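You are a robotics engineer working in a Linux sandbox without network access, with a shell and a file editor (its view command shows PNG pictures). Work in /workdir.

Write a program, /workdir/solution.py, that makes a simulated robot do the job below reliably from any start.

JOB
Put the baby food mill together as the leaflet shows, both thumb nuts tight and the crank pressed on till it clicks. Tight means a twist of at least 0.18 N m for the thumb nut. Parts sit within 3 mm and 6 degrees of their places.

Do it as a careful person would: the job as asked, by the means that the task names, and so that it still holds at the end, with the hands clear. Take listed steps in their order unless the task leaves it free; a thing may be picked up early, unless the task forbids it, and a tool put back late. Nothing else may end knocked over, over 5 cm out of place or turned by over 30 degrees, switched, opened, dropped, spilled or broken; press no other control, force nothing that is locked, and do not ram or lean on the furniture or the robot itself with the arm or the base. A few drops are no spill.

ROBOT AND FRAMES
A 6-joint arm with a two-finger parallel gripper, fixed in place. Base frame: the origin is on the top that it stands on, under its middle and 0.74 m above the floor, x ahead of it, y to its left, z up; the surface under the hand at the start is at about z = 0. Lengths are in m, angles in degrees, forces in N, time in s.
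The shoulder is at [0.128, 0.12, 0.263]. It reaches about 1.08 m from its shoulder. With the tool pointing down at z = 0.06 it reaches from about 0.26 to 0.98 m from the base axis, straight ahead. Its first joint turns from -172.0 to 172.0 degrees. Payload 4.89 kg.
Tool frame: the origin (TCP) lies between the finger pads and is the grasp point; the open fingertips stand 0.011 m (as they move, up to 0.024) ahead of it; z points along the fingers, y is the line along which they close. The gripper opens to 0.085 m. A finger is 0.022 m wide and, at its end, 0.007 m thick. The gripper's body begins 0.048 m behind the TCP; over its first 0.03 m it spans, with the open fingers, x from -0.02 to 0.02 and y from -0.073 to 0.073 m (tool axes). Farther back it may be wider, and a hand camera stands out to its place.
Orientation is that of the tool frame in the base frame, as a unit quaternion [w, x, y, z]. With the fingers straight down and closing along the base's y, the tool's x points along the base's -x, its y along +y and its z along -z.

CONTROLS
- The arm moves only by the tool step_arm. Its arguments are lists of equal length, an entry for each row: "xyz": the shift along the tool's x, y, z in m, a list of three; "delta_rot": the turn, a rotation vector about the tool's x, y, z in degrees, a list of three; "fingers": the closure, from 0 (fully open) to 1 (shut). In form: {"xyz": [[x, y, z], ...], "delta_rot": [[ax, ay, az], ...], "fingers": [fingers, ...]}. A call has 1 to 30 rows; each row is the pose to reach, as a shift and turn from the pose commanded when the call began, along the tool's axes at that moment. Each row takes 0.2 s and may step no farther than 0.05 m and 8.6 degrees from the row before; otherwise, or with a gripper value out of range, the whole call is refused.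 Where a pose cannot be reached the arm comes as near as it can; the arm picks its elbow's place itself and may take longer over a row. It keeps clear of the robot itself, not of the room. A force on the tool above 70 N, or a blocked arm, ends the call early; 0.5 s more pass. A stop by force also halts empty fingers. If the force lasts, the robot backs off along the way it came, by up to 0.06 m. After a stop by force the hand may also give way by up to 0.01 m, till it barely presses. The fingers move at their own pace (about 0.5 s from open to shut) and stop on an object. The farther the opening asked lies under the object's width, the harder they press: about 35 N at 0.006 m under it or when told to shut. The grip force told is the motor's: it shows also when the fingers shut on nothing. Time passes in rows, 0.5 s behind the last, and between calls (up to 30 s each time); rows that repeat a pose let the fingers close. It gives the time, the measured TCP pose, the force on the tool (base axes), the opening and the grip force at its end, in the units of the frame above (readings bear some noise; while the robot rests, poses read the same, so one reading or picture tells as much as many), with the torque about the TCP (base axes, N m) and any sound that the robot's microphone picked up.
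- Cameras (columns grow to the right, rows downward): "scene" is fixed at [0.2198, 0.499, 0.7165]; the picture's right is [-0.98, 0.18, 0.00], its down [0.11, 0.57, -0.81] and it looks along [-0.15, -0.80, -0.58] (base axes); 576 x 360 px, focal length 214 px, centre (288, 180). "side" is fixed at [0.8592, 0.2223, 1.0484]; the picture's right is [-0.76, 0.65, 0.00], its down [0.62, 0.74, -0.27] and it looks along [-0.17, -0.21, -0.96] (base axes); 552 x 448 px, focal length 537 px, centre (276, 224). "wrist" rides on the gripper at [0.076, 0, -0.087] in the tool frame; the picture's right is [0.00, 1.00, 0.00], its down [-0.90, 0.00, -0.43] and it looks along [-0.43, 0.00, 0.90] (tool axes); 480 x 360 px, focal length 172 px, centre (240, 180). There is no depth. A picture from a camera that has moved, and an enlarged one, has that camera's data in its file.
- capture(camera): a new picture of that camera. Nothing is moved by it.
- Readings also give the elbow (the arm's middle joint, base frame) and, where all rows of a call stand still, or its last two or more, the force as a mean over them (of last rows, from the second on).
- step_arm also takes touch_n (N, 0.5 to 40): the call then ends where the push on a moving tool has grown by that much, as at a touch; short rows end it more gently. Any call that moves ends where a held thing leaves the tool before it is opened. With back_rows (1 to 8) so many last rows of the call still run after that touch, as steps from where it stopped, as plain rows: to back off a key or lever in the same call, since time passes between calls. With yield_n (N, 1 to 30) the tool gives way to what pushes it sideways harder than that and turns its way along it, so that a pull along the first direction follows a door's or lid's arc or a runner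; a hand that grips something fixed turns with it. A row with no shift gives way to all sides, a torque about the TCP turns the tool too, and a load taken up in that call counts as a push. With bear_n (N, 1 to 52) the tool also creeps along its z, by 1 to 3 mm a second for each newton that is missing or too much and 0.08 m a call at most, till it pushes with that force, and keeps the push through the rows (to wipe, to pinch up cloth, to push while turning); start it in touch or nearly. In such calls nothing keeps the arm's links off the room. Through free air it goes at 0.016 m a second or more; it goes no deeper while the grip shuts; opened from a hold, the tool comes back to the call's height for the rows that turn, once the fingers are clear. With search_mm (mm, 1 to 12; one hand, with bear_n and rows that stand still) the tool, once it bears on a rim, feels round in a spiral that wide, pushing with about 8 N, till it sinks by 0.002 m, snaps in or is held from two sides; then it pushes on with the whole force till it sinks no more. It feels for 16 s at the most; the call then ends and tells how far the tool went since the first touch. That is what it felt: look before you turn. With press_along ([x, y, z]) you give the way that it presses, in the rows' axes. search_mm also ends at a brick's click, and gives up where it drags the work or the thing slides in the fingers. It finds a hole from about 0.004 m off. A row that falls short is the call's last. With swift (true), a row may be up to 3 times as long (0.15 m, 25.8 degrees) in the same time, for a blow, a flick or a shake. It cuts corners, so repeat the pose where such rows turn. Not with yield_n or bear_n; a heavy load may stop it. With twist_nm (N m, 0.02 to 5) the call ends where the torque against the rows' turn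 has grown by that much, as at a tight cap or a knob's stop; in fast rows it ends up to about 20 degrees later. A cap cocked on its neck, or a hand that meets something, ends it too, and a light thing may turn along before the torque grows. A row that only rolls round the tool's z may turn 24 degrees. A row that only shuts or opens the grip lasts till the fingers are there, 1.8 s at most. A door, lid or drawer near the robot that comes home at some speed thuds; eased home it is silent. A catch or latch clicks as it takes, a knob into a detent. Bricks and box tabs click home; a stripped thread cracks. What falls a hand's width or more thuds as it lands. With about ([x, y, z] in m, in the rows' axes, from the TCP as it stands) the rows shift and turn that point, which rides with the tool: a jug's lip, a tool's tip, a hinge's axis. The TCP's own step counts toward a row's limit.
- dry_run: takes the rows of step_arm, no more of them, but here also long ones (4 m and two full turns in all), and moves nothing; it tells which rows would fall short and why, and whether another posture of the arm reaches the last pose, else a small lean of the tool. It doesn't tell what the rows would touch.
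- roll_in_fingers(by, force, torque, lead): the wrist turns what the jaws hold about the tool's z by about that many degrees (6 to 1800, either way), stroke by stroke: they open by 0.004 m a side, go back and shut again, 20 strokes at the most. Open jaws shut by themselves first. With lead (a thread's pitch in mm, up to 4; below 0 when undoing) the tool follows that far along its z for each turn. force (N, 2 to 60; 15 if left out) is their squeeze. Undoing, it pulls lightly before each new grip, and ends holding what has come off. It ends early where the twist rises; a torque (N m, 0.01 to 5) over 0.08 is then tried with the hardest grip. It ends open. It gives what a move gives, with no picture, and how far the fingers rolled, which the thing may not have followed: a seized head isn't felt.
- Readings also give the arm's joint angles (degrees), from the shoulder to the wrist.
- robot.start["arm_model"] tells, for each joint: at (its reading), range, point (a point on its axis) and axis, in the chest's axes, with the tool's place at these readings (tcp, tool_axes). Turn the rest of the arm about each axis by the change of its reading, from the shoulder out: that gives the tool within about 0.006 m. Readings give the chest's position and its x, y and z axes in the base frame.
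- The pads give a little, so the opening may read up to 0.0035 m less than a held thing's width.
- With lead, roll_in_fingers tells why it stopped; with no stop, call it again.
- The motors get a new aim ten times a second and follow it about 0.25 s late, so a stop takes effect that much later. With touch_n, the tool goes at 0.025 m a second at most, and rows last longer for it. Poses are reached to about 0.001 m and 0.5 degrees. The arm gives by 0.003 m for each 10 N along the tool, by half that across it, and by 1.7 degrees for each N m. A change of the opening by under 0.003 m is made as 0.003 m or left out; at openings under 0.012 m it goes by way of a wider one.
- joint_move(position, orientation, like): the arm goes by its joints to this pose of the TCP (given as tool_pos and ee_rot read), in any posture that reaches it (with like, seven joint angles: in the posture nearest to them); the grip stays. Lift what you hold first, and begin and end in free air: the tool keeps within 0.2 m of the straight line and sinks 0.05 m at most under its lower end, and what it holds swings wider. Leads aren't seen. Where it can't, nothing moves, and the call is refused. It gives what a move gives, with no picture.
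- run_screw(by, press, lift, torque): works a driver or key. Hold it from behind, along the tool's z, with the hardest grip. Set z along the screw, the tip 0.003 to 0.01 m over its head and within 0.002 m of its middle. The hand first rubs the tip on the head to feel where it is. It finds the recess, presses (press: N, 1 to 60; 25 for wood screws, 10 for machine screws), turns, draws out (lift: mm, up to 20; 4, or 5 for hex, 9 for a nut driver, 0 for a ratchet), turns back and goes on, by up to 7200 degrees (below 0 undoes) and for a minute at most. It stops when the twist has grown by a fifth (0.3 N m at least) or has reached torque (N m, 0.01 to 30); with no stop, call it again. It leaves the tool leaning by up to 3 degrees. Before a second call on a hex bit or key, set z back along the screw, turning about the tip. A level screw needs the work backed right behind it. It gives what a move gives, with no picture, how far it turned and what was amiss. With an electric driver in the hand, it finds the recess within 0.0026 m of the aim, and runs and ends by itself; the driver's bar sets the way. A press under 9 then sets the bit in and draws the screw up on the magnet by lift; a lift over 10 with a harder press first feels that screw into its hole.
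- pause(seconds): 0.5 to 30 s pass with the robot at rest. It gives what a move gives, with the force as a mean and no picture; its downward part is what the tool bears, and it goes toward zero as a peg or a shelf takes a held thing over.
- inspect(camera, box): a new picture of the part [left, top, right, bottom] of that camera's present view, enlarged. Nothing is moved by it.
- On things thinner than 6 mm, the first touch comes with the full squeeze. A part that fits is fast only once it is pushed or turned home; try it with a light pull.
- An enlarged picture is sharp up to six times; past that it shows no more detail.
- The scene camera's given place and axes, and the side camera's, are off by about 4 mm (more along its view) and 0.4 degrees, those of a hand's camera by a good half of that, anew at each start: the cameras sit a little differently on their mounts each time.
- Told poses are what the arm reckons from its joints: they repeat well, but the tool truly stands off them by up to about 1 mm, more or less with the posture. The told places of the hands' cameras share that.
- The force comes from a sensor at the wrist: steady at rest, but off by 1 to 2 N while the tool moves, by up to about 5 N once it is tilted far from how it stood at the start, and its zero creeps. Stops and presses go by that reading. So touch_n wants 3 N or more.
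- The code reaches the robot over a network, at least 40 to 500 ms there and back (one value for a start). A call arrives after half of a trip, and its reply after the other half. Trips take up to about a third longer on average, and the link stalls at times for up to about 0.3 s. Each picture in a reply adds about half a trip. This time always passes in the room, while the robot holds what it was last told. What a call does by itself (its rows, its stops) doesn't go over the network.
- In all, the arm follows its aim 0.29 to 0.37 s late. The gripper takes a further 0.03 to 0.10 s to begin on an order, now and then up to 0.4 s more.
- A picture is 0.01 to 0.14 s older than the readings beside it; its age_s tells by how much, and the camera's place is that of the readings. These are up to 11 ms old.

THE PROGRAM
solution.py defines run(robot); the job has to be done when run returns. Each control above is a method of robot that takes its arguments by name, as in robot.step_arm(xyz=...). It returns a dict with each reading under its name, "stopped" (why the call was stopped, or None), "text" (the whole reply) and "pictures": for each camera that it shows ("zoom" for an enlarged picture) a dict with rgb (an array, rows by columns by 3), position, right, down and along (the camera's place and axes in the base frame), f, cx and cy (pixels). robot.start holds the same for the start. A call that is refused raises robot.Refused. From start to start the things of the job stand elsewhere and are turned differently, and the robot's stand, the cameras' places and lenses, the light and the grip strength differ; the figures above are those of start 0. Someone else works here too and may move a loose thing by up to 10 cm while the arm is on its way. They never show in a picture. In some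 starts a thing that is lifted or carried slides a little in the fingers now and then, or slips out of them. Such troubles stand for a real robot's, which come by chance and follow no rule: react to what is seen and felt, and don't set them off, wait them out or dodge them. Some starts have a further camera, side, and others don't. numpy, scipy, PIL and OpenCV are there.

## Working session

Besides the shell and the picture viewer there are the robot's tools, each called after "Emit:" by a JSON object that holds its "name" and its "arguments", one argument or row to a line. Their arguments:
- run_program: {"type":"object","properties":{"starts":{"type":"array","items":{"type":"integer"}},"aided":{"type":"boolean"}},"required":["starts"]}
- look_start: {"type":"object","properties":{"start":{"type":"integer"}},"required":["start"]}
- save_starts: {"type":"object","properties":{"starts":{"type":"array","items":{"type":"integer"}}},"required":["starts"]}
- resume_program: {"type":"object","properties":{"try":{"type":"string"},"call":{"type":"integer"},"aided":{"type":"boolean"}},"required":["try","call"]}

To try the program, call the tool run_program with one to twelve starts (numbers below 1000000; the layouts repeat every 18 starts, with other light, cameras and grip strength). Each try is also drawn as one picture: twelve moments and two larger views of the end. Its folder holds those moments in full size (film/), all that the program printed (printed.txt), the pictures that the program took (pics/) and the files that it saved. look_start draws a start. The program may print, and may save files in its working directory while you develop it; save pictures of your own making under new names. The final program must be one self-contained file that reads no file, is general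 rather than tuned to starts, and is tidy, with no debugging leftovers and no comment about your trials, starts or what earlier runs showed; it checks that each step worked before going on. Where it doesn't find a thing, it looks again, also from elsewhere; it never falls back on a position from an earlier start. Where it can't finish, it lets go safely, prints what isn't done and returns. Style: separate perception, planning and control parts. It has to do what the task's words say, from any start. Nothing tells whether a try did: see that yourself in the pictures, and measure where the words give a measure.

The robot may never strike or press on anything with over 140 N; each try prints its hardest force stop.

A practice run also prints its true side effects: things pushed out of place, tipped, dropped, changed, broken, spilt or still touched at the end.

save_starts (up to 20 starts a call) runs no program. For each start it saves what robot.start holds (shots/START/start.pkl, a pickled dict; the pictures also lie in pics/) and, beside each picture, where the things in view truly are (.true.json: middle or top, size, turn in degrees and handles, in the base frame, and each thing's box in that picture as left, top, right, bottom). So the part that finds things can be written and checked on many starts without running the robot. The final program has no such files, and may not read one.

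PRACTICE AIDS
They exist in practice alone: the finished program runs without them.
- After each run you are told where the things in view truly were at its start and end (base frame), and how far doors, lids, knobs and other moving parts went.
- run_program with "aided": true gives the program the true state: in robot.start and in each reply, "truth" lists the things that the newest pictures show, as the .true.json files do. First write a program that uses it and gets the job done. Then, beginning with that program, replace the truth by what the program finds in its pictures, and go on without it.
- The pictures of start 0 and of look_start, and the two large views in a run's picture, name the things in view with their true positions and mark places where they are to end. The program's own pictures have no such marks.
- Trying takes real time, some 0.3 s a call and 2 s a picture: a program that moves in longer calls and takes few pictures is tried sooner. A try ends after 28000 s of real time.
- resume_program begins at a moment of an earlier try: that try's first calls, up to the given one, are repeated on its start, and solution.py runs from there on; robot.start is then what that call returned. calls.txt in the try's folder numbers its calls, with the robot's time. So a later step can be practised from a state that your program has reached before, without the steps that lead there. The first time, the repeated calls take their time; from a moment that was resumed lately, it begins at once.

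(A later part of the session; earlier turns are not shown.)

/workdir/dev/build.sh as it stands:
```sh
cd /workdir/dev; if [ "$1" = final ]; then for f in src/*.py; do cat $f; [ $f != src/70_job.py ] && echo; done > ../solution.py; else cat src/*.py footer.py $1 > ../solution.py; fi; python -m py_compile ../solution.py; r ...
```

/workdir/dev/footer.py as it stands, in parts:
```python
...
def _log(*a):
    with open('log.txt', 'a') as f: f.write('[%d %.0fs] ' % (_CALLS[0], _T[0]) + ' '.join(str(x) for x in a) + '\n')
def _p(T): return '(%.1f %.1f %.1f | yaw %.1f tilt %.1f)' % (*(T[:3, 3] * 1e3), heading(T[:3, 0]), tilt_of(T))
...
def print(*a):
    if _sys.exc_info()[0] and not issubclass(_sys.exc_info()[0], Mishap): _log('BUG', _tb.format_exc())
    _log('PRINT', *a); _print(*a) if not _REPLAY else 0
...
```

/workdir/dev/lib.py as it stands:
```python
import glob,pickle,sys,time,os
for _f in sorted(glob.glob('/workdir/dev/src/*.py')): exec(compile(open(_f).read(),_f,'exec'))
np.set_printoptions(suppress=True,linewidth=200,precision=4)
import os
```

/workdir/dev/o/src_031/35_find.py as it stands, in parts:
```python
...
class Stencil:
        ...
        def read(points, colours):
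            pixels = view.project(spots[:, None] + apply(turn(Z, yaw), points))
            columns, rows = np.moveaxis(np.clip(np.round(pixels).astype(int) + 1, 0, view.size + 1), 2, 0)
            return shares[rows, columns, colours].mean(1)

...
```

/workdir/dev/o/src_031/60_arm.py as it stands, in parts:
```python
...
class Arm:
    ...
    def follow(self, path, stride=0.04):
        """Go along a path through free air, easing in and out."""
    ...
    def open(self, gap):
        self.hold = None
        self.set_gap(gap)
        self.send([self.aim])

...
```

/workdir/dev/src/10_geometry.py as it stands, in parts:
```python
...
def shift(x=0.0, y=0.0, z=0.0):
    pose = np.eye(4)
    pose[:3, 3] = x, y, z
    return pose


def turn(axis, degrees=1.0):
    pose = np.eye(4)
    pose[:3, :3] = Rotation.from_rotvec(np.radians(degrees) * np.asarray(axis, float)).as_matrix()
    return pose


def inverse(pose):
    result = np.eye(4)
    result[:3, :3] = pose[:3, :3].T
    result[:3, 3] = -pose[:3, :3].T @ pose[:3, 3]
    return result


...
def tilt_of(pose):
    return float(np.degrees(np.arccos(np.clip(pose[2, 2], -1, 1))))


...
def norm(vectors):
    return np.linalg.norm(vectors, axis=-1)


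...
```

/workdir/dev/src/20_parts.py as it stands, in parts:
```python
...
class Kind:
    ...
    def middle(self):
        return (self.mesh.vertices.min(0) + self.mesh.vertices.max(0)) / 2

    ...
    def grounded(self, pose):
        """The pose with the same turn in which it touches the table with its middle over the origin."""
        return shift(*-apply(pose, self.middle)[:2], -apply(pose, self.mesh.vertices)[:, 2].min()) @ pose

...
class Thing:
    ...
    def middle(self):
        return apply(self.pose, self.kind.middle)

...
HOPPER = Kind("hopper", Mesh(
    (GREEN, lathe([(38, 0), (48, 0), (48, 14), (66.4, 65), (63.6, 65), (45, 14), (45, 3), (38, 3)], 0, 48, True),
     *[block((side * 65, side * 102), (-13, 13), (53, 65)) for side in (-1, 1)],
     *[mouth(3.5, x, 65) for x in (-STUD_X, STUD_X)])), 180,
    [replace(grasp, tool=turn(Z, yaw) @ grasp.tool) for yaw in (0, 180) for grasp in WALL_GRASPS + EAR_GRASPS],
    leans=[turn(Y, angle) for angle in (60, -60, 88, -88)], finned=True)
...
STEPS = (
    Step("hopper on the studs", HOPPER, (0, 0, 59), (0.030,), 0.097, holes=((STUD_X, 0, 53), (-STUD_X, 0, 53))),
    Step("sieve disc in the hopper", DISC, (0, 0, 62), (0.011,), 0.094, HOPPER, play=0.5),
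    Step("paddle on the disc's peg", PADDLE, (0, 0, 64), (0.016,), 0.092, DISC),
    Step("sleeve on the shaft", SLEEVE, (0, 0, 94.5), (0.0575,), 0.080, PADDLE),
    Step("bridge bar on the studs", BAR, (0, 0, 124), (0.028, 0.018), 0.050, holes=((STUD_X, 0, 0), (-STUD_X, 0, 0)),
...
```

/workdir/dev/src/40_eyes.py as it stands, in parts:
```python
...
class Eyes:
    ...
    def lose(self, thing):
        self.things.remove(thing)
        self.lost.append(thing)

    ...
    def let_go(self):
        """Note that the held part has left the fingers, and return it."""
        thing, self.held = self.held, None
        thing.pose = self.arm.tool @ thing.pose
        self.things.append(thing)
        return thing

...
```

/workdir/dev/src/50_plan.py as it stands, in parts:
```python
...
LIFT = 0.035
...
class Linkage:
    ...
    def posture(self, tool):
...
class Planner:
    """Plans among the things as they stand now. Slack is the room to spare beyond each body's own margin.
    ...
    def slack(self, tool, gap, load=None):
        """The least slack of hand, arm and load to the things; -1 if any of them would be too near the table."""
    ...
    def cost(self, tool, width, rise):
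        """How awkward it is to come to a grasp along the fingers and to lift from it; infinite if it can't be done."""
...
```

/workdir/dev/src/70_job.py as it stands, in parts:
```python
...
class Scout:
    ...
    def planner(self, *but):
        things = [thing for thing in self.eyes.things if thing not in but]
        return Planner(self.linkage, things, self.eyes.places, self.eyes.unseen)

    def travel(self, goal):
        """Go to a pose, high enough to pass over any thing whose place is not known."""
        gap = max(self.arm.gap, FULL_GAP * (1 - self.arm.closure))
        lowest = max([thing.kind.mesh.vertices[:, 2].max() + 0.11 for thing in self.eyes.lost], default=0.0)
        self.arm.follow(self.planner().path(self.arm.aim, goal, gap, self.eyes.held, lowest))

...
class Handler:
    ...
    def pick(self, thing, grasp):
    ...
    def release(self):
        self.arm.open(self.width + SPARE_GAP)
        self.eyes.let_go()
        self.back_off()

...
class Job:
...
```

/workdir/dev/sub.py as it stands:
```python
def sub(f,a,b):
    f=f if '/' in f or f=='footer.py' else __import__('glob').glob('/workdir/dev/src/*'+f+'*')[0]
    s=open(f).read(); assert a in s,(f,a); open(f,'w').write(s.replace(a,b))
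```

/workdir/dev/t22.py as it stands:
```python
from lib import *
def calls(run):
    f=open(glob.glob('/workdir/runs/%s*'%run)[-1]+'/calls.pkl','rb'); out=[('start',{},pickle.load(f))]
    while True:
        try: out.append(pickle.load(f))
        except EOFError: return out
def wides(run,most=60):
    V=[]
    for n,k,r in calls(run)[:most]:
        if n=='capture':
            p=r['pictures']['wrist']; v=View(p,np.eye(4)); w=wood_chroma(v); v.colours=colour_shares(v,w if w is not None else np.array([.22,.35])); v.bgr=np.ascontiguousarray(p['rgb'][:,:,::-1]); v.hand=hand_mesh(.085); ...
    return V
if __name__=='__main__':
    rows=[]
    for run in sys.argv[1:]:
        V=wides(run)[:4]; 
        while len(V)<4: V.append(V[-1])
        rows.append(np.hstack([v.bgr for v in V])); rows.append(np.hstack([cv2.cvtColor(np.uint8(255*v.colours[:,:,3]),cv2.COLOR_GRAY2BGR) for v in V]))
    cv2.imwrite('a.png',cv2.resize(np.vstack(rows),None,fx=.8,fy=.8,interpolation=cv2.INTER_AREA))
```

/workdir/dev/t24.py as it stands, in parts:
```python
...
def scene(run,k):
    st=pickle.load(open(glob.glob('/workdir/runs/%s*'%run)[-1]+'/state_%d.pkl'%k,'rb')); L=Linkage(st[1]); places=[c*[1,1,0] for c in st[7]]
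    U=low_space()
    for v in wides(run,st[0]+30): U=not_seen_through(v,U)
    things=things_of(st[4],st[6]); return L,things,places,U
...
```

Emit:
{"name": "run_program", "arguments": {
  "starts": [0,1,2,3,5,6,7,8],
  "aided": true
}}

```text
start 0: the program ran to its end; ended at 197 s after 106 calls; force stops 0; side effects: none; picture: runs/032_start0/film.png
truly, at the start (base frame, m): food mill pot middle [0.627, 0.085, 0.071], turned 140.0 degrees; mill hopper middle [0.923, -0.068, 0.033], turned 134.0 degrees; sieve disc middle [0.847, -0.315, 0.009], turned -174.0 degrees; mill paddle middle [0.706, -0.223, 0.044], turned 37.0 degrees; pressure sleeve middle [0.81, -0.209, 0.015], turned 146.0 degrees; bridge bar middle [0.806, -0.141, 0.004], turned 135.0 degrees; thumb nut middle [0.664, -0.108, 0.008], turned 122.0 degrees; thumb nut middle [0.903, -0.233, 0.008], turned -45.0 degrees; mill crank middle [0.793, 0.006, 0.02], turned -137.0 degrees; food mill leaflet middle [0.383, -0.076, 0.133], turned 146.0 degrees
truly, at the end (base frame, m): food mill pot middle [0.627, 0.085, 0.071], turned 140.0 degrees; mill hopper middle [0.627, 0.085, 0.092], turned 140.0 degrees; sieve disc middle [0.847, -0.315, 0.009], turned -174.0 degrees; mill paddle middle [0.706, -0.223, 0.044], turned 37.0 degrees; pressure sleeve middle [0.81, -0.209, 0.015], turned 146.0 degrees; bridge bar middle [0.806, -0.141, 0.004], turned 135.0 degrees; thumb nut middle [0.664, -0.108, 0.008], turned 122.0 degrees; thumb nut middle [0.903, -0.233, 0.008], turned -45.0 degrees; mill crank middle [0.793, 0.006, 0.02], turned -137.0 degrees; food mill leaflet middle [0.383, -0.076, 0.133], turned 146.0 degrees
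The mill is put together.

start 1: the program ran to its end; ended at 124 s after 73 calls; force stops 0; side effects: none; picture: runs/032_start1/film.png
truly, at the start (base frame, m): food mill pot middle [0.573, 0.067, 0.071], turned -31.0 degrees; mill hopper middle [0.937, -0.089, 0.033], turned -58.0 degrees; sieve disc middle [0.83, -0.304, 0.009], turned -59.0 degrees; mill paddle middle [0.711, -0.236, 0.044], turned 61.0 degrees; pressure sleeve middle [0.652, -0.177, 0.015], turned 124.0 degrees; bridge bar middle [0.761, -0.12, 0.004], turned 131.0 degrees; thumb nut middle [0.701, -0.149, 0.008], turned 83.0 degrees; thumb nut middle [0.892, -0.227, 0.008], turned -20.0 degrees; mill crank middle [0.791, -0.017, 0.02], turned -135.0 degrees; food mill leaflet middle [0.363, -0.162, 0.133], turned 142.0 degrees
truly, at the end (base frame, m): food mill pot middle [0.573, 0.067, 0.071], turned -31.0 degrees; mill hopper middle [0.573, 0.066, 0.092], turned -31.0 degrees; sieve disc middle [0.83, -0.304, 0.009], turned -59.0 degrees; mill paddle middle [0.711, -0.236, 0.044], turned 61.0 degrees; pressure sleeve middle [0.652, -0.177, 0.015], turned 124.0 degrees; bridge bar middle [0.761, -0.12, 0.004], turned 131.0 degrees; thumb nut middle [0.701, -0.149, 0.008], turned 83.0 degrees; thumb nut middle [0.892, -0.227, 0.008], turned -20.0 degrees; mill crank middle [0.791, -0.017, 0.02], turned -135.0 degrees; food mill leaflet middle [0.363, -0.162, 0.133], turned 142.0 degrees
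The mill is put together.

start 2: the program ran to its end; ended at 89 s after 67 calls; force stops 0; side effects: none; picture: runs/032_start2/film.png
truly, at the start (base frame, m): food mill pot middle [0.582, 0.028, 0.071], turned 51.0 degrees; mill hopper middle [0.909, -0.158, 0.033], turned 143.0 degrees; sieve disc middle [0.852, -0.382, 0.009], turned 135.0 degrees; mill paddle middle [0.726, -0.308, 0.044], turned 33.0 degrees; pressure sleeve middle [0.687, -0.238, 0.015], turned -169.0 degrees; bridge bar middle [0.766, -0.197, 0.004], turned 136.0 degrees; thumb nut middle [0.665, -0.176, 0.008], turned 91.0 degrees; thumb nut middle [0.879, -0.305, 0.008], turned -44.0 degrees; mill crank middle [0.73, -0.039, 0.011], turned 23.0 degrees
truly, at the end (base frame, m): food mill pot middle [0.582, 0.028, 0.071], turned 51.0 degrees; mill hopper middle [0.581, 0.027, 0.092], turned -129.0 degrees; sieve disc middle [0.852, -0.382, 0.009], turned 135.0 degrees; mill paddle middle [0.726, -0.308, 0.044], turned 33.0 degrees; pressure sleeve middle [0.687, -0.238, 0.015], turned -169.0 degrees; bridge bar middle [0.766, -0.197, 0.004], turned 136.0 degrees; thumb nut middle [0.665, -0.176, 0.008], turned 91.0 degrees; thumb nut middle [0.879, -0.305, 0.008], turned -44.0 degrees; mill crank middle [0.73, -0.039, 0.011], turned 23.0 degrees
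The mill is put together.

start 3: the program ran to its end; ended at 130 s after 86 calls; force stops 0; side effects: none; picture: runs/032_start3/film.png
truly, at the start (base frame, m): food mill pot middle [0.524, -0.298, 0.071], turned 106.0 degrees; mill hopper middle [0.573, -0.662, 0.033], turned 86.0 degrees; sieve disc middle [0.334, -0.755, 0.009], turned -175.0 degrees; mill paddle middle [0.332, -0.646, 0.044], turned 1.0 degrees; pressure sleeve middle [0.391, -0.589, 0.015], turned 113.0 degrees; bridge bar middle [0.47, -0.62, 0.004], turned 90.0 degrees; thumb nut middle [0.391, -0.536, 0.008], turned -76.0 degrees; thumb nut middle [0.426, -0.695, 0.008], turned -89.0 degrees; mill crank middle [0.548, -0.525, 0.02], turned 176.0 degrees
truly, at the end (base frame, m): food mill pot middle [0.524, -0.298, 0.071], turned 106.0 degrees; mill hopper middle [0.525, -0.298, 0.092], turned 106.0 degrees; sieve disc middle [0.334, -0.755, 0.009], turned -175.0 degrees; mill paddle middle [0.332, -0.646, 0.044], turned 1.0 degrees; pressure sleeve middle [0.391, -0.589, 0.015], turned 113.0 degrees; bridge bar middle [0.47, -0.62, 0.004], turned 90.0 degrees; thumb nut middle [0.391, -0.536, 0.008], turned -76.0 degrees; thumb nut middle [0.426, -0.695, 0.008], turned -89.0 degrees; mill crank middle [0.548, -0.525, 0.02], turned 176.0 degrees
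The mill is put together.

start 5: the program ran to its end; ended at 209 s after 115 calls; force stops 0; side effects: none; picture: runs/032_start5/film.png
truly, at the start (base frame, m): food mill pot middle [0.641, 0.059, 0.071], turned 26.0 degrees; mill hopper middle [0.967, -0.129, 0.033], turned 136.0 degrees; sieve disc middle [0.855, -0.348, 0.009], turned -152.0 degrees; mill paddle middle [0.761, -0.262, 0.044], turned 54.0 degrees; pressure sleeve middle [0.748, -0.183, 0.015], turned -165.0 degrees; bridge bar middle [0.836, -0.18, 0.004], turned 133.0 degrees; thumb nut middle [0.667, -0.185, 0.008], turned -175.0 degrees; thumb nut middle [0.947, -0.272, 0.008], turned -54.0 degrees; mill crank middle [0.825, -0.043, 0.02], turned -121.0 degrees; food mill leaflet middle [0.5, -0.241, 0.133], turned 134.0 degrees
truly, at the end (base frame, m): food mill pot middle [0.641, 0.059, 0.071], turned 26.0 degrees; mill hopper middle [0.641, 0.059, 0.092], turned -154.0 degrees; sieve disc middle [0.855, -0.348, 0.009], turned -152.0 degrees; mill paddle middle [0.761, -0.262, 0.044], turned 54.0 degrees; pressure sleeve middle [0.748, -0.183, 0.015], turned -165.0 degrees; bridge bar middle [0.836, -0.18, 0.004], turned 133.0 degrees; thumb nut middle [0.667, -0.185, 0.008], turned -175.0 degrees; thumb nut middle [0.947, -0.272, 0.008], turned -54.0 degrees; mill crank middle [0.825, -0.043, 0.02], turned -121.0 degrees; food mill leaflet middle [0.5, -0.241, 0.133], turned 134.0 degrees
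The mill is put together.

start 6: the program ran to its end; ended at 141 s after 82 calls; force stops 0; side effects: none; picture: runs/032_start6/film.png
truly, at the start (base frame, m): food mill pot middle [0.631, -0.041, 0.071], turned -14.0 degrees; mill hopper middle [0.945, -0.196, 0.033], turned 141.0 degrees; sieve disc middle [0.85, -0.425, 0.009], turned -166.0 degrees; mill paddle middle [0.79, -0.298, 0.044], turned 49.0 degrees; pressure sleeve middle [0.737, -0.209, 0.015], turned -167.0 degrees; bridge bar middle [0.841, -0.247, 0.004], turned 135.0 degrees; thumb nut middle [0.72, -0.26, 0.008], turned -48.0 degrees; thumb nut middle [0.944, -0.36, 0.008], turned -32.0 degrees; mill crank middle [0.826, -0.102, 0.02], turned -121.0 degrees; food mill leaflet middle [0.398, -0.159, 0.133], turned 130.0 degrees
truly, at the end (base frame, m): food mill pot middle [0.631, -0.041, 0.071], turned -14.0 degrees; mill hopper middle [0.63, -0.041, 0.092], turned 166.0 degrees; sieve disc middle [0.85, -0.425, 0.009], turned -166.0 degrees; mill paddle middle [0.79, -0.298, 0.044], turned 49.0 degrees; pressure sleeve middle [0.737, -0.209, 0.015], turned -167.0 degrees; bridge bar middle [0.841, -0.247, 0.004], turned 135.0 degrees; thumb nut middle [0.72, -0.26, 0.008], turned -48.0 degrees; thumb nut middle [0.944, -0.36, 0.008], turned -32.0 degrees; mill crank middle [0.826, -0.102, 0.02], turned -121.0 degrees; food mill leaflet middle [0.398, -0.159, 0.133], turned 130.0 degrees
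hopper on the studs: the fingers met something on their way to the hopper
The mill is put together.

start 7: the program ran to its end; ended at 204 s after 96 calls; force stops 0; side effects: none; picture: runs/032_start7/film.png
truly, at the start (base frame, m): food mill pot middle [0.588, 0.105, 0.071], turned 86.0 degrees; mill hopper middle [0.913, -0.095, 0.033], turned 135.0 degrees; sieve disc middle [0.801, -0.318, 0.009], turned -39.0 degrees; mill paddle middle [0.714, -0.22, 0.044], turned 46.0 degrees; pressure sleeve middle [0.623, -0.107, 0.015], turned 116.0 degrees; bridge bar middle [0.81, -0.15, 0.004], turned 135.0 degrees; thumb nut middle [0.691, -0.074, 0.008], turned 47.0 degrees; thumb nut middle [0.892, -0.264, 0.008], turned -46.0 degrees; mill crank middle [0.784, -0.008, 0.02], turned -136.0 degrees; food mill leaflet middle [0.369, -0.149, 0.133], turned 136.0 degrees
truly, at the end (base frame, m): food mill pot middle [0.588, 0.105, 0.071], turned 86.0 degrees; mill hopper middle [0.588, 0.105, 0.092], turned -95.0 degrees; sieve disc middle [0.801, -0.318, 0.009], turned -39.0 degrees; mill paddle middle [0.714, -0.22, 0.044], turned 46.0 degrees; pressure sleeve middle [0.623, -0.107, 0.015], turned 116.0 degrees; bridge bar middle [0.81, -0.15, 0.004], turned 135.0 degrees; thumb nut middle [0.691, -0.074, 0.008], turned 47.0 degrees; thumb nut middle [0.892, -0.264, 0.008], turned -46.0 degrees; mill crank middle [0.784, -0.008, 0.02], turned -136.0 degrees
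The mill is put together.

start 8: the program ran to its end; ended at 95 s after 62 calls; force stops 0; side effects: none; picture: runs/032_start8/film.png
truly, at the start (base frame, m): food mill pot middle [0.628, -0.02, 0.071], turned 24.0 degrees; mill hopper middle [0.958, -0.203, 0.033], turned 134.0 degrees; sieve disc middle [0.853, -0.425, 0.009], turned -69.0 degrees; mill paddle middle [0.763, -0.35, 0.044], turned 39.0 degrees; pressure sleeve middle [0.74, -0.25, 0.015], turned -107.0 degrees; bridge bar middle [0.825, -0.244, 0.004], turned 133.0 degrees; thumb nut middle [0.726, -0.156, 0.008], turned 47.0 degrees; thumb nut middle [0.944, -0.34, 0.008], turned 81.0 degrees; mill crank middle [0.811, -0.1, 0.011], turned 43.0 degrees
truly, at the end (base frame, m): food mill pot middle [0.628, -0.02, 0.071], turned 24.0 degrees; mill hopper middle [0.628, -0.02, 0.092], turned -156.0 degrees; sieve disc middle [0.853, -0.425, 0.009], turned -69.0 degrees; mill paddle middle [0.763, -0.35, 0.044], turned 39.0 degrees; pressure sleeve middle [0.74, -0.25, 0.015], turned -107.0 degrees; bridge bar middle [0.825, -0.244, 0.004], turned 133.0 degrees; thumb nut middle [0.726, -0.156, 0.008], turned 47.0 degrees; thumb nut middle [0.944, -0.34, 0.008], turned 81.0 degrees; mill crank middle [0.811, -0.1, 0.011], turned 43.0 degrees; food mill leaflet middle [0.41, -0.246, 0.133], turned 129.0 degrees
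The mill is put together.
```

```bash
cd /workdir/dev; for d in ../runs/032_*; do echo "== $d"; grep "PRINT\|\] trace\|\] transfer\|BUG\|\] grip" $d/log.txt | sed 's/ (.*\..s cpu)//; s/array(//g; s/ F \[.*//' | grep -v "put together" | cut -c1-170; done
```

```text
== ../runs/032_start0
[36 46s] PRINT tipping False (940.2 -96.0 58.0 | yaw 17.0 tilt 74.0)
[42 58s] grip 5.0 -> 3.5
[49 74s] PRINT tipped the hopper can't be made out where it was set down
[67 122s] trace hopper FOUND mid [924. -63.  55.]
[67 122s] transfer hopper t74>t0 pick
[73 148s] grip 2.7 -> 4.9
== ../runs/032_start1
[34 51s] PRINT no tipping plan True
[38 57s] transfer hopper t0>t0 pick
[44 72s] grip 2.7 -> 4.0
== ../runs/032_start2
[36 40s] PRINT no tipping plan True
[38 46s] transfer hopper t0>t0 pick
[44 57s] grip 2.7 -> 4.0
== ../runs/032_start3
[51 74s] PRINT no tipping plan True
[53 80s] transfer hopper t0>t0 pick
[59 91s] grip 2.7 -> 5.0
== ../runs/032_start5
[33 40s] PRINT tipping False (962.7 -195.9 58.0 | yaw 13.0 tilt 74.0)
[39 52s] grip 5.0 -> 4.3
[46 69s] PRINT tipped the hopper can't be made out where it was set down
[64 114s] trace hopper FOUND mid [ 959. -161.   55.]
[64 114s] transfer hopper t74>t0 pick
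[70 139s] grip 5.0 -> 4.3
[78 155s] transfer hopper t0>t0 pick
[84 165s] grip 2.7 -> 4.0
== ../runs/032_start6
[25 36s] PRINT no tipping plan False
[27 42s] transfer hopper t0>t0 pick
[31 51s] PRINT hopper on the studs: the fingers met something on their way to the hopper
[43 72s] trace hopper FOUND mid [ 987. -271.   32.]
[43 72s] transfer hopper t0>t0 pick
[49 96s] grip 2.7 -> 4.1
== ../runs/032_start7
[28 46s] PRINT tipping False (878.6 -106.4 58.0 | yaw 13.0 tilt 74.0)
[34 60s] grip 2.7 -> 4.1
[41 79s] PRINT tipped the hopper can't be made out where it was set down
[67 137s] trace hopper FOUND mid [869. -66.  55.]
[67 137s] transfer hopper t74>t0 pick
[73 164s] grip 2.7 -> 4.8
== ../runs/032_start8
[28 39s] PRINT no tipping plan True
[31 45s] transfer hopper t0>t0 pick
[37 57s] grip 2.7 -> 4.0
```

```bash
cd /workdir/dev && cat > xh.py <<'E'
_ad = Job.do
def _tip(self, step):
    if step is not STEPS[0]: return True
    g = np.random.default_rng(int(abs(_START[0]['tool_pos'][0] * 1e4)))
    part = [t for t in self.eyes.things if t.kind is HOPPER][0]; P = self.scout.planner(part); best = []
    for gr in HOPPER.grasps:
        c = P.cost(part.pose @ gr.tool, gr.width, LIFT)
        if np.isfinite(c) and gr.width > .02:
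            for lean in (125, -125, 135, -135):
                for yaw in range(0, 360, 15):
                    for up in (0.002, 0.02, 0.04):
                        rest = shift(*part.middle[:2], up) @ turn(Z, yaw) @ HOPPER.grounded(turn(Y, lean)); tool = rest @ gr.tool; p = P.linkage.posture(tool)
                        if tilt_of(tool) > 92 and p.stretch < .96 and abs(p.roll) < 150 and p.swerve < 62 and min(P.slack(tool, .05), P.slack(tool @ shift(z=-.06), .05)) > .005:
                            best.append((c + up * 200 + g.random(), len(best), gr, rest))
    if best:
        _, _, gr, rest = min(best); _log('PRINT tipping', _p(rest))
        try:
            self.handler.pick(part, gr); self.scout.travel(shift(z=.03) @ rest @ inverse(part.pose)); self.arm.follow([rest @ inverse(part.pose)], .01)
            self.handler.release(); self.eyes.lose(part); self.arm.follow([shift(z=.08) @ self.arm.aim])
        except Mishap as e: _log('PRINT tipped', e)
    else: _log('PRINT no tipping plan')
    return _ad(self, step)
Job.do = _tip
ATTEMPTS = 6
E
sh build.sh xh.py; grep -B8 "PRINT.*met something" ../runs/032_start6/log.txt | cut -c1-160
```

```text
[25 36s] path top 0.48 n 25 slack 0.040 (0.0s cpu)
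[27 42s] transfer hopper t0>t0 pick (903.5 -247.9 68.5 | yaw 140.8 tilt 160.0) roll 9 str 0.907 -> (615.2 -105.4 128.0 | yaw 166.3 tilt 160.0) roll -20 final Tr
[27 42s] path top 0.48 n 25 slack 0.040 (0.0s cpu)
[29 46s]   fit#13 hopper (945.6 -197.1 -0.2 | yaw -39.2 tilt 0.0) d [0.12 -0.59 0.15 -0.00 0.00 0.02] sup 0.83 n 291
[29 46s]   fit#14 hopper (945.6 -197.2 -0.1 | yaw -39.2 tilt 0.0) d [-0.03 -0.03 0.07 -0.00 0.00 0.01] sup 0.83 n 291
[29 46s] identify hopper like 0.84 shown 0.89 ok (0.5s cpu)
[31 51s] feel left 7.1 F [1.4 0.2 1.7] stopped in row 9: the force on the tool changed by as much a (0.0s cpu)
[31 51s] lose hopper (0.0s cpu)
[31 51s] PRINT hopper on the studs: the fingers met something on their way to the hopper
```

Emit:
{"name": "run_program", "arguments": {
  "starts": [0,1,3,8],
  "aided": true
}}

```text
start 0: the program ran to its end; ended at 103 s after 71 calls; force stops 0; side effects: none; picture: runs/033_start0/film.png
truly, at the start (base frame, m): food mill pot middle [0.627, 0.085, 0.071], turned 140.0 degrees; mill hopper middle [0.923, -0.068, 0.033], turned 134.0 degrees; sieve disc middle [0.847, -0.315, 0.009], turned -174.0 degrees; mill paddle middle [0.706, -0.223, 0.044], turned 37.0 degrees; pressure sleeve middle [0.81, -0.209, 0.015], turned 146.0 degrees; bridge bar middle [0.806, -0.141, 0.004], turned 135.0 degrees; thumb nut middle [0.664, -0.108, 0.008], turned 122.0 degrees; thumb nut middle [0.903, -0.233, 0.008], turned -45.0 degrees; mill crank middle [0.793, 0.006, 0.02], turned -137.0 degrees; food mill leaflet middle [0.383, -0.076, 0.133], turned 146.0 degrees
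truly, at the end (base frame, m): food mill pot middle [0.627, 0.085, 0.071], turned 140.0 degrees; mill hopper middle [0.627, 0.086, 0.092], turned 140.0 degrees; sieve disc middle [0.847, -0.315, 0.009], turned -174.0 degrees; mill paddle middle [0.706, -0.223, 0.044], turned 37.0 degrees; pressure sleeve middle [0.81, -0.209, 0.015], turned 146.0 degrees; bridge bar middle [0.806, -0.141, 0.004], turned 135.0 degrees; thumb nut middle [0.664, -0.108, 0.008], turned 122.0 degrees; thumb nut middle [0.903, -0.233, 0.008], turned -45.0 degrees; mill crank middle [0.793, 0.006, 0.02], turned -137.0 degrees; food mill leaflet middle [0.383, -0.076, 0.133], turned 146.0 degrees
The mill is put together.

start 1: the program ran to its end; ended at 116 s after 68 calls; force stops 0; side effects: none; picture: runs/033_start1/film.png
truly, at the start (base frame, m): food mill pot middle [0.573, 0.067, 0.071], turned -31.0 degrees; mill hopper middle [0.937, -0.089, 0.033], turned -58.0 degrees; sieve disc middle [0.83, -0.304, 0.009], turned -59.0 degrees; mill paddle middle [0.711, -0.236, 0.044], turned 61.0 degrees; pressure sleeve middle [0.652, -0.177, 0.015], turned 124.0 degrees; bridge bar middle [0.761, -0.12, 0.004], turned 131.0 degrees; thumb nut middle [0.701, -0.149, 0.008], turned 83.0 degrees; thumb nut middle [0.892, -0.227, 0.008], turned -20.0 degrees; mill crank middle [0.791, -0.017, 0.02], turned -135.0 degrees; food mill leaflet middle [0.363, -0.162, 0.133], turned 142.0 degrees
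truly, at the end (base frame, m): food mill pot middle [0.573, 0.067, 0.071], turned -31.0 degrees; mill hopper middle [0.573, 0.067, 0.092], turned -31.0 degrees; sieve disc middle [0.83, -0.304, 0.009], turned -59.0 degrees; mill paddle middle [0.711, -0.236, 0.044], turned 61.0 degrees; pressure sleeve middle [0.652, -0.177, 0.015], turned 124.0 degrees; bridge bar middle [0.761, -0.12, 0.004], turned 131.0 degrees; thumb nut middle [0.701, -0.149, 0.008], turned 83.0 degrees; thumb nut middle [0.892, -0.227, 0.008], turned -20.0 degrees; mill crank middle [0.791, -0.017, 0.02], turned -135.0 degrees; food mill leaflet middle [0.363, -0.162, 0.133], turned 142.0 degrees
The mill is put together.

start 3: the program ran to its end; ended at 130 s after 86 calls; force stops 0; side effects: none; picture: runs/033_start3/film.png
truly, at the start (base frame, m): food mill pot middle [0.524, -0.298, 0.071], turned 106.0 degrees; mill hopper middle [0.573, -0.662, 0.033], turned 86.0 degrees; sieve disc middle [0.334, -0.755, 0.009], turned -175.0 degrees; mill paddle middle [0.332, -0.646, 0.044], turned 1.0 degrees; pressure sleeve middle [0.391, -0.589, 0.015], turned 113.0 degrees; bridge bar middle [0.47, -0.62, 0.004], turned 90.0 degrees; thumb nut middle [0.391, -0.536, 0.008], turned -76.0 degrees; thumb nut middle [0.426, -0.695, 0.008], turned -89.0 degrees; mill crank middle [0.548, -0.525, 0.02], turned 176.0 degrees
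truly, at the end (base frame, m): food mill pot middle [0.524, -0.298, 0.071], turned 106.0 degrees; mill hopper middle [0.525, -0.298, 0.092], turned 106.0 degrees; sieve disc middle [0.334, -0.755, 0.009], turned -175.0 degrees; mill paddle middle [0.332, -0.646, 0.044], turned 1.0 degrees; pressure sleeve middle [0.391, -0.589, 0.015], turned 113.0 degrees; bridge bar middle [0.47, -0.62, 0.004], turned 90.0 degrees; thumb nut middle [0.391, -0.536, 0.008], turned -76.0 degrees; thumb nut middle [0.426, -0.695, 0.008], turned -89.0 degrees; mill crank middle [0.548, -0.525, 0.02], turned 176.0 degrees
The mill is put together.

start 8: the program ran to its end; ended at 100 s after 66 calls; force stops 0; side effects: none; picture: runs/033_start8/film.png
truly, at the start (base frame, m): food mill pot middle [0.628, -0.02, 0.071], turned 24.0 degrees; mill hopper middle [0.958, -0.203, 0.033], turned 134.0 degrees; sieve disc middle [0.853, -0.425, 0.009], turned -69.0 degrees; mill paddle middle [0.763, -0.35, 0.044], turned 39.0 degrees; pressure sleeve middle [0.74, -0.25, 0.015], turned -107.0 degrees; bridge bar middle [0.825, -0.244, 0.004], turned 133.0 degrees; thumb nut middle [0.726, -0.156, 0.008], turned 47.0 degrees; thumb nut middle [0.944, -0.34, 0.008], turned 81.0 degrees; mill crank middle [0.811, -0.1, 0.011], turned 43.0 degrees
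truly, at the end (base frame, m): food mill pot middle [0.628, -0.02, 0.071], turned 24.0 degrees; mill hopper middle [0.628, -0.02, 0.092], turned -156.0 degrees; sieve disc middle [0.853, -0.425, 0.009], turned -69.0 degrees; mill paddle middle [0.763, -0.35, 0.044], turned 39.0 degrees; pressure sleeve middle [0.74, -0.25, 0.015], turned -107.0 degrees; bridge bar middle [0.825, -0.244, 0.004], turned 133.0 degrees; thumb nut middle [0.726, -0.156, 0.008], turned 47.0 degrees; thumb nut middle [0.944, -0.34, 0.008], turned 81.0 degrees; mill crank middle [0.811, -0.1, 0.011], turned 43.0 degrees; food mill leaflet middle [0.41, -0.246, 0.133], turned 129.0 degrees
The mill is put together.
```

```bash
cd /workdir/dev; for d in ../runs/033_*; do echo "== $d"; grep "PRINT\|\] trace\|\] transfer\|BUG\|\] grip" $d/log.txt | sed 's/ (.*\..s cpu)//; s/array(//g; s/ F \[.*//' | grep -v "put together" | cut -c1-170 | head -16; done
```

```text
== ../runs/033_start0
[34 45s] PRINT no tipping plan
[38 51s] transfer hopper t0>t0 pick
[44 63s] grip 2.7 -> 4.1
== ../runs/033_start1
[34 50s] PRINT no tipping plan
[37 57s] transfer hopper t0>t0 pick
[43 71s] grip 2.7 -> 4.0
== ../runs/033_start3
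[51 74s] PRINT no tipping plan
[53 79s] transfer hopper t0>t0 pick
[59 91s] grip 2.7 -> 5.0
== ../runs/033_start8
[28 40s] PRINT no tipping plan
[31 46s] transfer hopper t0>t0 pick
[37 57s] grip 2.7 -> 4.0
```

```bash
cd /workdir/dev && cat > xh_plan.py <<'E'
def _tipping(P, part, g):
    best = []
    for gr in HOPPER.grasps:
        c = P.cost(part.pose @ gr.tool, gr.width, LIFT)
        if np.isfinite(c) and (gr.width > .02 or gr.true and g.random() < .3):
            up0 = np.cross(gr.tool[:3, 2], Z); up0 = up0 / norm(up0)
            for lean in (140, -140, 125, -125):
                for yaw in range(0, 360, 15):
                    for up in (0.002, 0.03, 0.06, .09):
                        rest = shift(*part.middle[:2], up) @ turn(Z, yaw) @ HOPPER.grounded(turn(up0, lean)); tool = rest @ gr.tool
                        if tilt_of(tool) < 55: continue
                        p = P.linkage.posture(tool)
                        if p.stretch < .96 and abs(p.roll) < 150 and p.swerve < 70 and min(P.slack(tool, .05), P.slack(tool @ shift(z=-.06), .05)) > .005:
                            best.append((c + up * 200 + g.random() - abs(lean) / 5 - 10 * (gr.width > .02), len(best), gr, rest)); break
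    return min(best)[2:] if best else None
E
cat > t37.py <<'E'
from t24 import *
from rum import _p
exec(open('xh_plan.py').read())
for run in sys.argv[1:]:
    L,things,places,U=scene(run,0); part=[x for x in things if x.kind is HOPPER][0]; things.remove(part)
    P=Planner(L,things,places,U); t0=time.time(); r=_tipping(P,part,np.random.default_rng(0))
    print(run,sum(np.isfinite(P.cost(part.pose@g.tool,g.width,LIFT)) for g in HOPPER.grasps if g.width>.02),r and (r[0].width,_p(r[1]),_p(r[1]@r[0].tool)),'%.0fs'%(time.time()-t0),flush=True)
E
(timeout 500 python t37.py 033_start0 033_start1 032_start5 > o/a.txt 2>&1 & timeout 500 python t37.py 033_start3 033_start8 032_start7 > o/b.txt 2>&1; wait); cat o/a.txt o/b.txt
```

```text
033_start0 4 (0.026000000000000002, '(938 -92 211 y-60 t125)', '(880 7 247 y-60 t85)') 2s
033_start1 4 (0.026000000000000002, '(950 -113 151 y-60 t125)', '(892 -13 191 y120 t100)') 2s
Traceback (most recent call last):
  File "/workdir/dev/t37.py", line 5, in <module>
    L,things,places,U=scene(run,0); part=[x for x in things if x.kind is HOPPER][0]; things.remove(part)
                                         ~~~~~~~~~~~~~~~~~~~~~~~~~~~~~~~~~~~~~~~^^^
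IndexError: list index out of range
033_start3 4 None 2s
033_start8 4 None 1s
Traceback (most recent call last):
  File "/workdir/dev/t37.py", line 5, in <module>
    L,things,places,U=scene(run,0); part=[x for x in things if x.kind is HOPPER][0]; things.remove(part)
                                         ~~~~~~~~~~~~~~~~~~~~~~~~~~~~~~~~~~~~~~~^^^
IndexError: list index out of range
```

```bash
cd /workdir/dev && cat xh_plan.py > xh.py && cat >> xh.py <<'E'
_ad = Job.do
def _tip(self, step):
    if step is not STEPS[0]: return True
    part = [t for t in self.eyes.things if t.kind is HOPPER][0]; r = _tipping(self.scout.planner(part), part, np.random.default_rng(0))
    if r:
        gr, rest = r; _log('PRINT tipping', _p(rest))
        try:
            self.handler.pick(part, gr); self.scout.travel(shift(z=.03) @ rest @ inverse(part.pose)); self.arm.follow([rest @ inverse(part.pose)], .01)
            self.arm.open(.05); self.eyes.let_go(); self.eyes.lose(part); self.arm.follow([shift(z=.08) @ self.arm.aim])
        except Mishap as e: _log('PRINT tipped', e)
    else: _log('PRINT no tipping plan')
    return _ad(self, step)
Job.do = _tip
ATTEMPTS = 6
E
sh build.sh xh.py
```

```text
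(no output)
```

Emit:
{"name": "run_program", "arguments": {
  "starts": [0,1],
  "aided": true
}}

```text
start 0: the program ran to its end; ended at 101 s after 67 calls; force stops 0; side effects: none; picture: runs/034_start0/film.png
truly, at the start (base frame, m): food mill pot middle [0.627, 0.085, 0.071], turned 140.0 degrees; mill hopper middle [0.923, -0.068, 0.033], turned 134.0 degrees; sieve disc middle [0.847, -0.315, 0.009], turned -174.0 degrees; mill paddle middle [0.706, -0.223, 0.044], turned 37.0 degrees; pressure sleeve middle [0.81, -0.209, 0.015], turned 146.0 degrees; bridge bar middle [0.806, -0.141, 0.004], turned 135.0 degrees; thumb nut middle [0.664, -0.108, 0.008], turned 122.0 degrees; thumb nut middle [0.903, -0.233, 0.008], turned -45.0 degrees; mill crank middle [0.793, 0.006, 0.02], turned -137.0 degrees; food mill leaflet middle [0.383, -0.076, 0.133], turned 146.0 degrees
truly, at the end (base frame, m): food mill pot middle [0.627, 0.085, 0.071], turned 140.0 degrees; mill hopper middle [0.627, 0.084, 0.092], turned 140.0 degrees; sieve disc middle [0.847, -0.315, 0.009], turned -174.0 degrees; mill paddle middle [0.706, -0.223, 0.044], turned 37.0 degrees; pressure sleeve middle [0.81, -0.209, 0.015], turned 146.0 degrees; bridge bar middle [0.806, -0.141, 0.004], turned 135.0 degrees; thumb nut middle [0.664, -0.108, 0.008], turned 122.0 degrees; thumb nut middle [0.903, -0.233, 0.008], turned -45.0 degrees; mill crank middle [0.793, 0.006, 0.02], turned -137.0 degrees; food mill leaflet middle [0.383, -0.076, 0.133], turned 146.0 degrees
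The mill is put together.

start 1: the program ran to its end; ended at 120 s after 68 calls; force stops 0; side effects: none; picture: runs/034_start1/film.png
truly, at the start (base frame, m): food mill pot middle [0.573, 0.067, 0.071], turned -31.0 degrees; mill hopper middle [0.937, -0.089, 0.033], turned -58.0 degrees; sieve disc middle [0.83, -0.304, 0.009], turned -59.0 degrees; mill paddle middle [0.711, -0.236, 0.044], turned 61.0 degrees; pressure sleeve middle [0.652, -0.177, 0.015], turned 124.0 degrees; bridge bar middle [0.761, -0.12, 0.004], turned 131.0 degrees; thumb nut middle [0.701, -0.149, 0.008], turned 83.0 degrees; thumb nut middle [0.892, -0.227, 0.008], turned -20.0 degrees; mill crank middle [0.791, -0.017, 0.02], turned -135.0 degrees; food mill leaflet middle [0.363, -0.162, 0.133], turned 142.0 degrees
truly, at the end (base frame, m): food mill pot middle [0.573, 0.067, 0.071], turned -31.0 degrees; mill hopper middle [0.573, 0.067, 0.092], turned -31.0 degrees; sieve disc middle [0.83, -0.304, 0.009], turned -59.0 degrees; mill paddle middle [0.711, -0.236, 0.044], turned 61.0 degrees; pressure sleeve middle [0.652, -0.177, 0.015], turned 124.0 degrees; bridge bar middle [0.761, -0.12, 0.004], turned 131.0 degrees; thumb nut middle [0.701, -0.149, 0.008], turned 83.0 degrees; thumb nut middle [0.892, -0.227, 0.008], turned -20.0 degrees; mill crank middle [0.791, -0.017, 0.02], turned -135.0 degrees; food mill leaflet middle [0.363, -0.162, 0.133], turned 142.0 degrees
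The mill is put together.
```

```bash
cd /workdir/dev; for d in ../runs/034_*; do echo "== $d"; grep "PRINT\|\] trace\|\] transfer\|BUG\|\] grip" $d/log.txt | sed 's/ (.*\..s cpu)//; s/array(//g; s/ F \[.*//' | grep -v "put together" | cut -c1-170 | head -16; done
```

```text
== ../runs/034_start0
[34 46s] PRINT no tipping plan
[38 52s] transfer hopper t0>t0 pick
[44 65s] grip 2.7 -> 4.1
== ../runs/034_start1
[31 48s] PRINT no tipping plan
[35 56s] transfer hopper t0>t0 pick
[41 71s] grip 2.7 -> 4.0
```

```bash
cd /workdir/dev && sed -i 's/^    if step is not STEPS\[0\]: return True/&\n    self.scout.check_table(); self.eyes.unseen = self.eyes.unseen[norm(self.eyes.unseen[:, :2] - [.8, 0]) > .4]/' xh.py && sh build.sh xh.py
```

```text
(no output)
```

Emit:
{"name": "run_program", "arguments": {
  "starts": [0,1],
  "aided": true
}}

```text
start 0: the program ran to its end; ended at 324 s after 144 calls; force stops 0; side effects: none; picture: runs/035_start0/film.png
truly, at the start (base frame, m): food mill pot middle [0.627, 0.085, 0.071], turned 140.0 degrees; mill hopper middle [0.923, -0.068, 0.033], turned 134.0 degrees; sieve disc middle [0.847, -0.315, 0.009], turned -174.0 degrees; mill paddle middle [0.706, -0.223, 0.044], turned 37.0 degrees; pressure sleeve middle [0.81, -0.209, 0.015], turned 146.0 degrees; bridge bar middle [0.806, -0.141, 0.004], turned 135.0 degrees; thumb nut middle [0.664, -0.108, 0.008], turned 122.0 degrees; thumb nut middle [0.903, -0.233, 0.008], turned -45.0 degrees; mill crank middle [0.793, 0.006, 0.02], turned -137.0 degrees; food mill leaflet middle [0.383, -0.076, 0.133], turned 146.0 degrees
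truly, at the end (base frame, m): food mill pot middle [0.627, 0.085, 0.071], turned 140.0 degrees; mill hopper middle [0.627, 0.084, 0.092], turned -40.0 degrees; sieve disc middle [0.847, -0.315, 0.009], turned -174.0 degrees; mill paddle middle [0.706, -0.223, 0.044], turned 37.0 degrees; pressure sleeve middle [0.81, -0.209, 0.015], turned 146.0 degrees; bridge bar middle [0.806, -0.141, 0.004], turned 135.0 degrees; thumb nut middle [0.664, -0.108, 0.008], turned 122.0 degrees; thumb nut middle [0.903, -0.233, 0.008], turned -45.0 degrees; mill crank middle [0.793, 0.006, 0.02], turned -137.0 degrees; food mill leaflet middle [0.383, -0.076, 0.133], turned 146.0 degrees
The mill is put together.

start 1: the program ran to its end; ended at 984 s after 258 calls; force stops 0; side effects: mill hopper on the floor; picture: runs/035_start1/film.png
truly, at the start (base frame, m): food mill pot middle [0.573, 0.067, 0.071], turned -31.0 degrees; mill hopper middle [0.937, -0.089, 0.033], turned -58.0 degrees; sieve disc middle [0.83, -0.304, 0.009], turned -59.0 degrees; mill paddle middle [0.711, -0.236, 0.044], turned 61.0 degrees; pressure sleeve middle [0.652, -0.177, 0.015], turned 124.0 degrees; bridge bar middle [0.761, -0.12, 0.004], turned 131.0 degrees; thumb nut middle [0.701, -0.149, 0.008], turned 83.0 degrees; thumb nut middle [0.892, -0.227, 0.008], turned -20.0 degrees; mill crank middle [0.791, -0.017, 0.02], turned -135.0 degrees; food mill leaflet middle [0.363, -0.162, 0.133], turned 142.0 degrees
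truly, at the end (base frame, m): food mill pot middle [0.573, 0.067, 0.071], turned -31.0 degrees; mill hopper middle [1.565, 0.359, -0.707], turned -52.0 degrees; sieve disc middle [0.83, -0.304, 0.009], turned -59.0 degrees; mill paddle middle [0.711, -0.236, 0.044], turned 61.0 degrees; pressure sleeve middle [0.652, -0.177, 0.015], turned 124.0 degrees; bridge bar middle [0.761, -0.12, 0.004], turned 131.0 degrees; thumb nut middle [0.701, -0.149, 0.008], turned 83.0 degrees; thumb nut middle [0.892, -0.227, 0.008], turned -20.0 degrees; mill crank middle [0.786, -0.019, 0.02], turned -134.0 degrees; food mill leaflet middle [0.363, -0.162, 0.133], turned 142.0 degrees
hopper on the studs: the hopper can't be made out where it was set down
hopper on the studs: the hopper is not to be seen
hopper on the studs: the hopper is not to be seen
hopper on the studs: the hopper is not to be seen
hopper on the studs: the hopper is not to be seen
hopper on the studs: the hopper is not to be seen
Not done: hopper on the studs, sieve disc in the hopper, paddle on the disc's peg, sleeve on the shaft, bridge bar on the studs, first thumb nut tight, second thumb nut tight, crank pressed on
```

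```bash
cd /workdir/dev; for d in ../runs/035_*; do echo "== $d"; grep "PRINT\|\] trace\|\] transfer\|BUG\|\] grip" $d/log.txt | sed 's/ (.*\..s cpu)//; s/array(//g; s/ F \[.*//' | grep -v "put together" | cut -c1-170 | head -16; done
```

```text
== ../runs/035_start0
[38 52s] PRINT tipping (937.9 -92.0 210.8 | yaw -60.0 tilt 125.0)
[44 67s] grip 26.0 -> 25.9
[67 131s] trace hopper FOUND mid [910. -38.  33.]
[67 131s] transfer hopper t180>t180 pick
[73 162s] grip 26.0 -> 25.9
[90 195s] trace hopper FOUND mid [921. -61.  33.]
[90 195s] transfer hopper t180>t60 pick
[97 231s] grip 26.0 -> 25.9
[113 263s] trace hopper FOUND mid [ 902. -110.   32.]
[113 263s] transfer hopper t0>t0 pick
[119 286s] grip 2.7 -> 4.9
== ../runs/035_start1
[35 55s] PRINT tipping (949.9 -112.7 150.8 | yaw -60.0 tilt 125.0)
[41 74s] grip 26.0 -> 26.0
[76 156s] trace hopper FOUND mid [867. -13.  43.]
[88 194s] trace crank FOUND mid [785. -19.  20.]
[88 194s] transfer hopper t170>t88 pick
[94 237s] grip 26.0 -> 26.0
[107 272s] trace hopper NOT FOUND mid [928. -80. 101.]
[107 272s] PRINT hopper on the studs: the hopper can't be made out where it was set down
[121 337s] trace hopper NOT FOUND mid [928. -80. 101.]
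[128 371s] trace hopper NOT FOUND mid [928. -80. 101.]
[135 409s] trace hopper NOT FOUND mid [928. -80. 101.]
[152 482s] trace hopper NOT FOUND mid [928. -80. 101.]
[159 521s] trace hopper NOT FOUND mid [928. -80. 101.]
[166 556s] trace hopper NOT FOUND mid [928. -80. 101.]
[188 655s] trace hopper NOT FOUND mid [928. -80. 101.]
[195 689s] trace hopper NOT FOUND mid [928. -80. 101.]
```

```bash
cd /workdir/dev; cat > e.py <<'E'
from sub import sub
sub('parts','leans=[turn(Y, angle) for angle in (60, -60, 88, -88)], finned=True)','leans=(turn(Y, 60), turn(Y, -60)), finned=True)')
E
python e.py; (OV=1 timeout 570 python t35.py 3 031_start239 031_start280 > o/a.txt 2>&1 &  OV=1 timeout 570 python t35.py 3 031_start301 031_start320 > o/b.txt 2>&1; wait); cat o/a.txt o/b.txt | cut -c1-170
```

```text
239 (1031 -66 65 y-126 t180) gap 107 NO 24s
239 (966 -44 65 y21 t180) gap 40 NO 17s
239 (930 -27 65 y-46 t180) gap 15 NO 15s
280 (986 -176 65 y2 t180) gap 17 NO 7s
280 (980 -38 65 y-137 t180) gap 37 NO 14s
280 (1003 -161 65 y159 t180) gap 56 NO 8s
301 (963 -172 65 y-148 t180) gap 42 NO 11s
301 (991 -196 65 y-41 t180) gap 62 NO 17s
301 (967 -204 65 y114 t180) gap 60 NO 11s
320 (914 -124 65 y164 t180) gap 10 NO 10s
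320 (995 -2 65 y-70 t180) gap 101 NO 0s
320 (929 -95 65 y139 t180) gap 14 NO 8s
```

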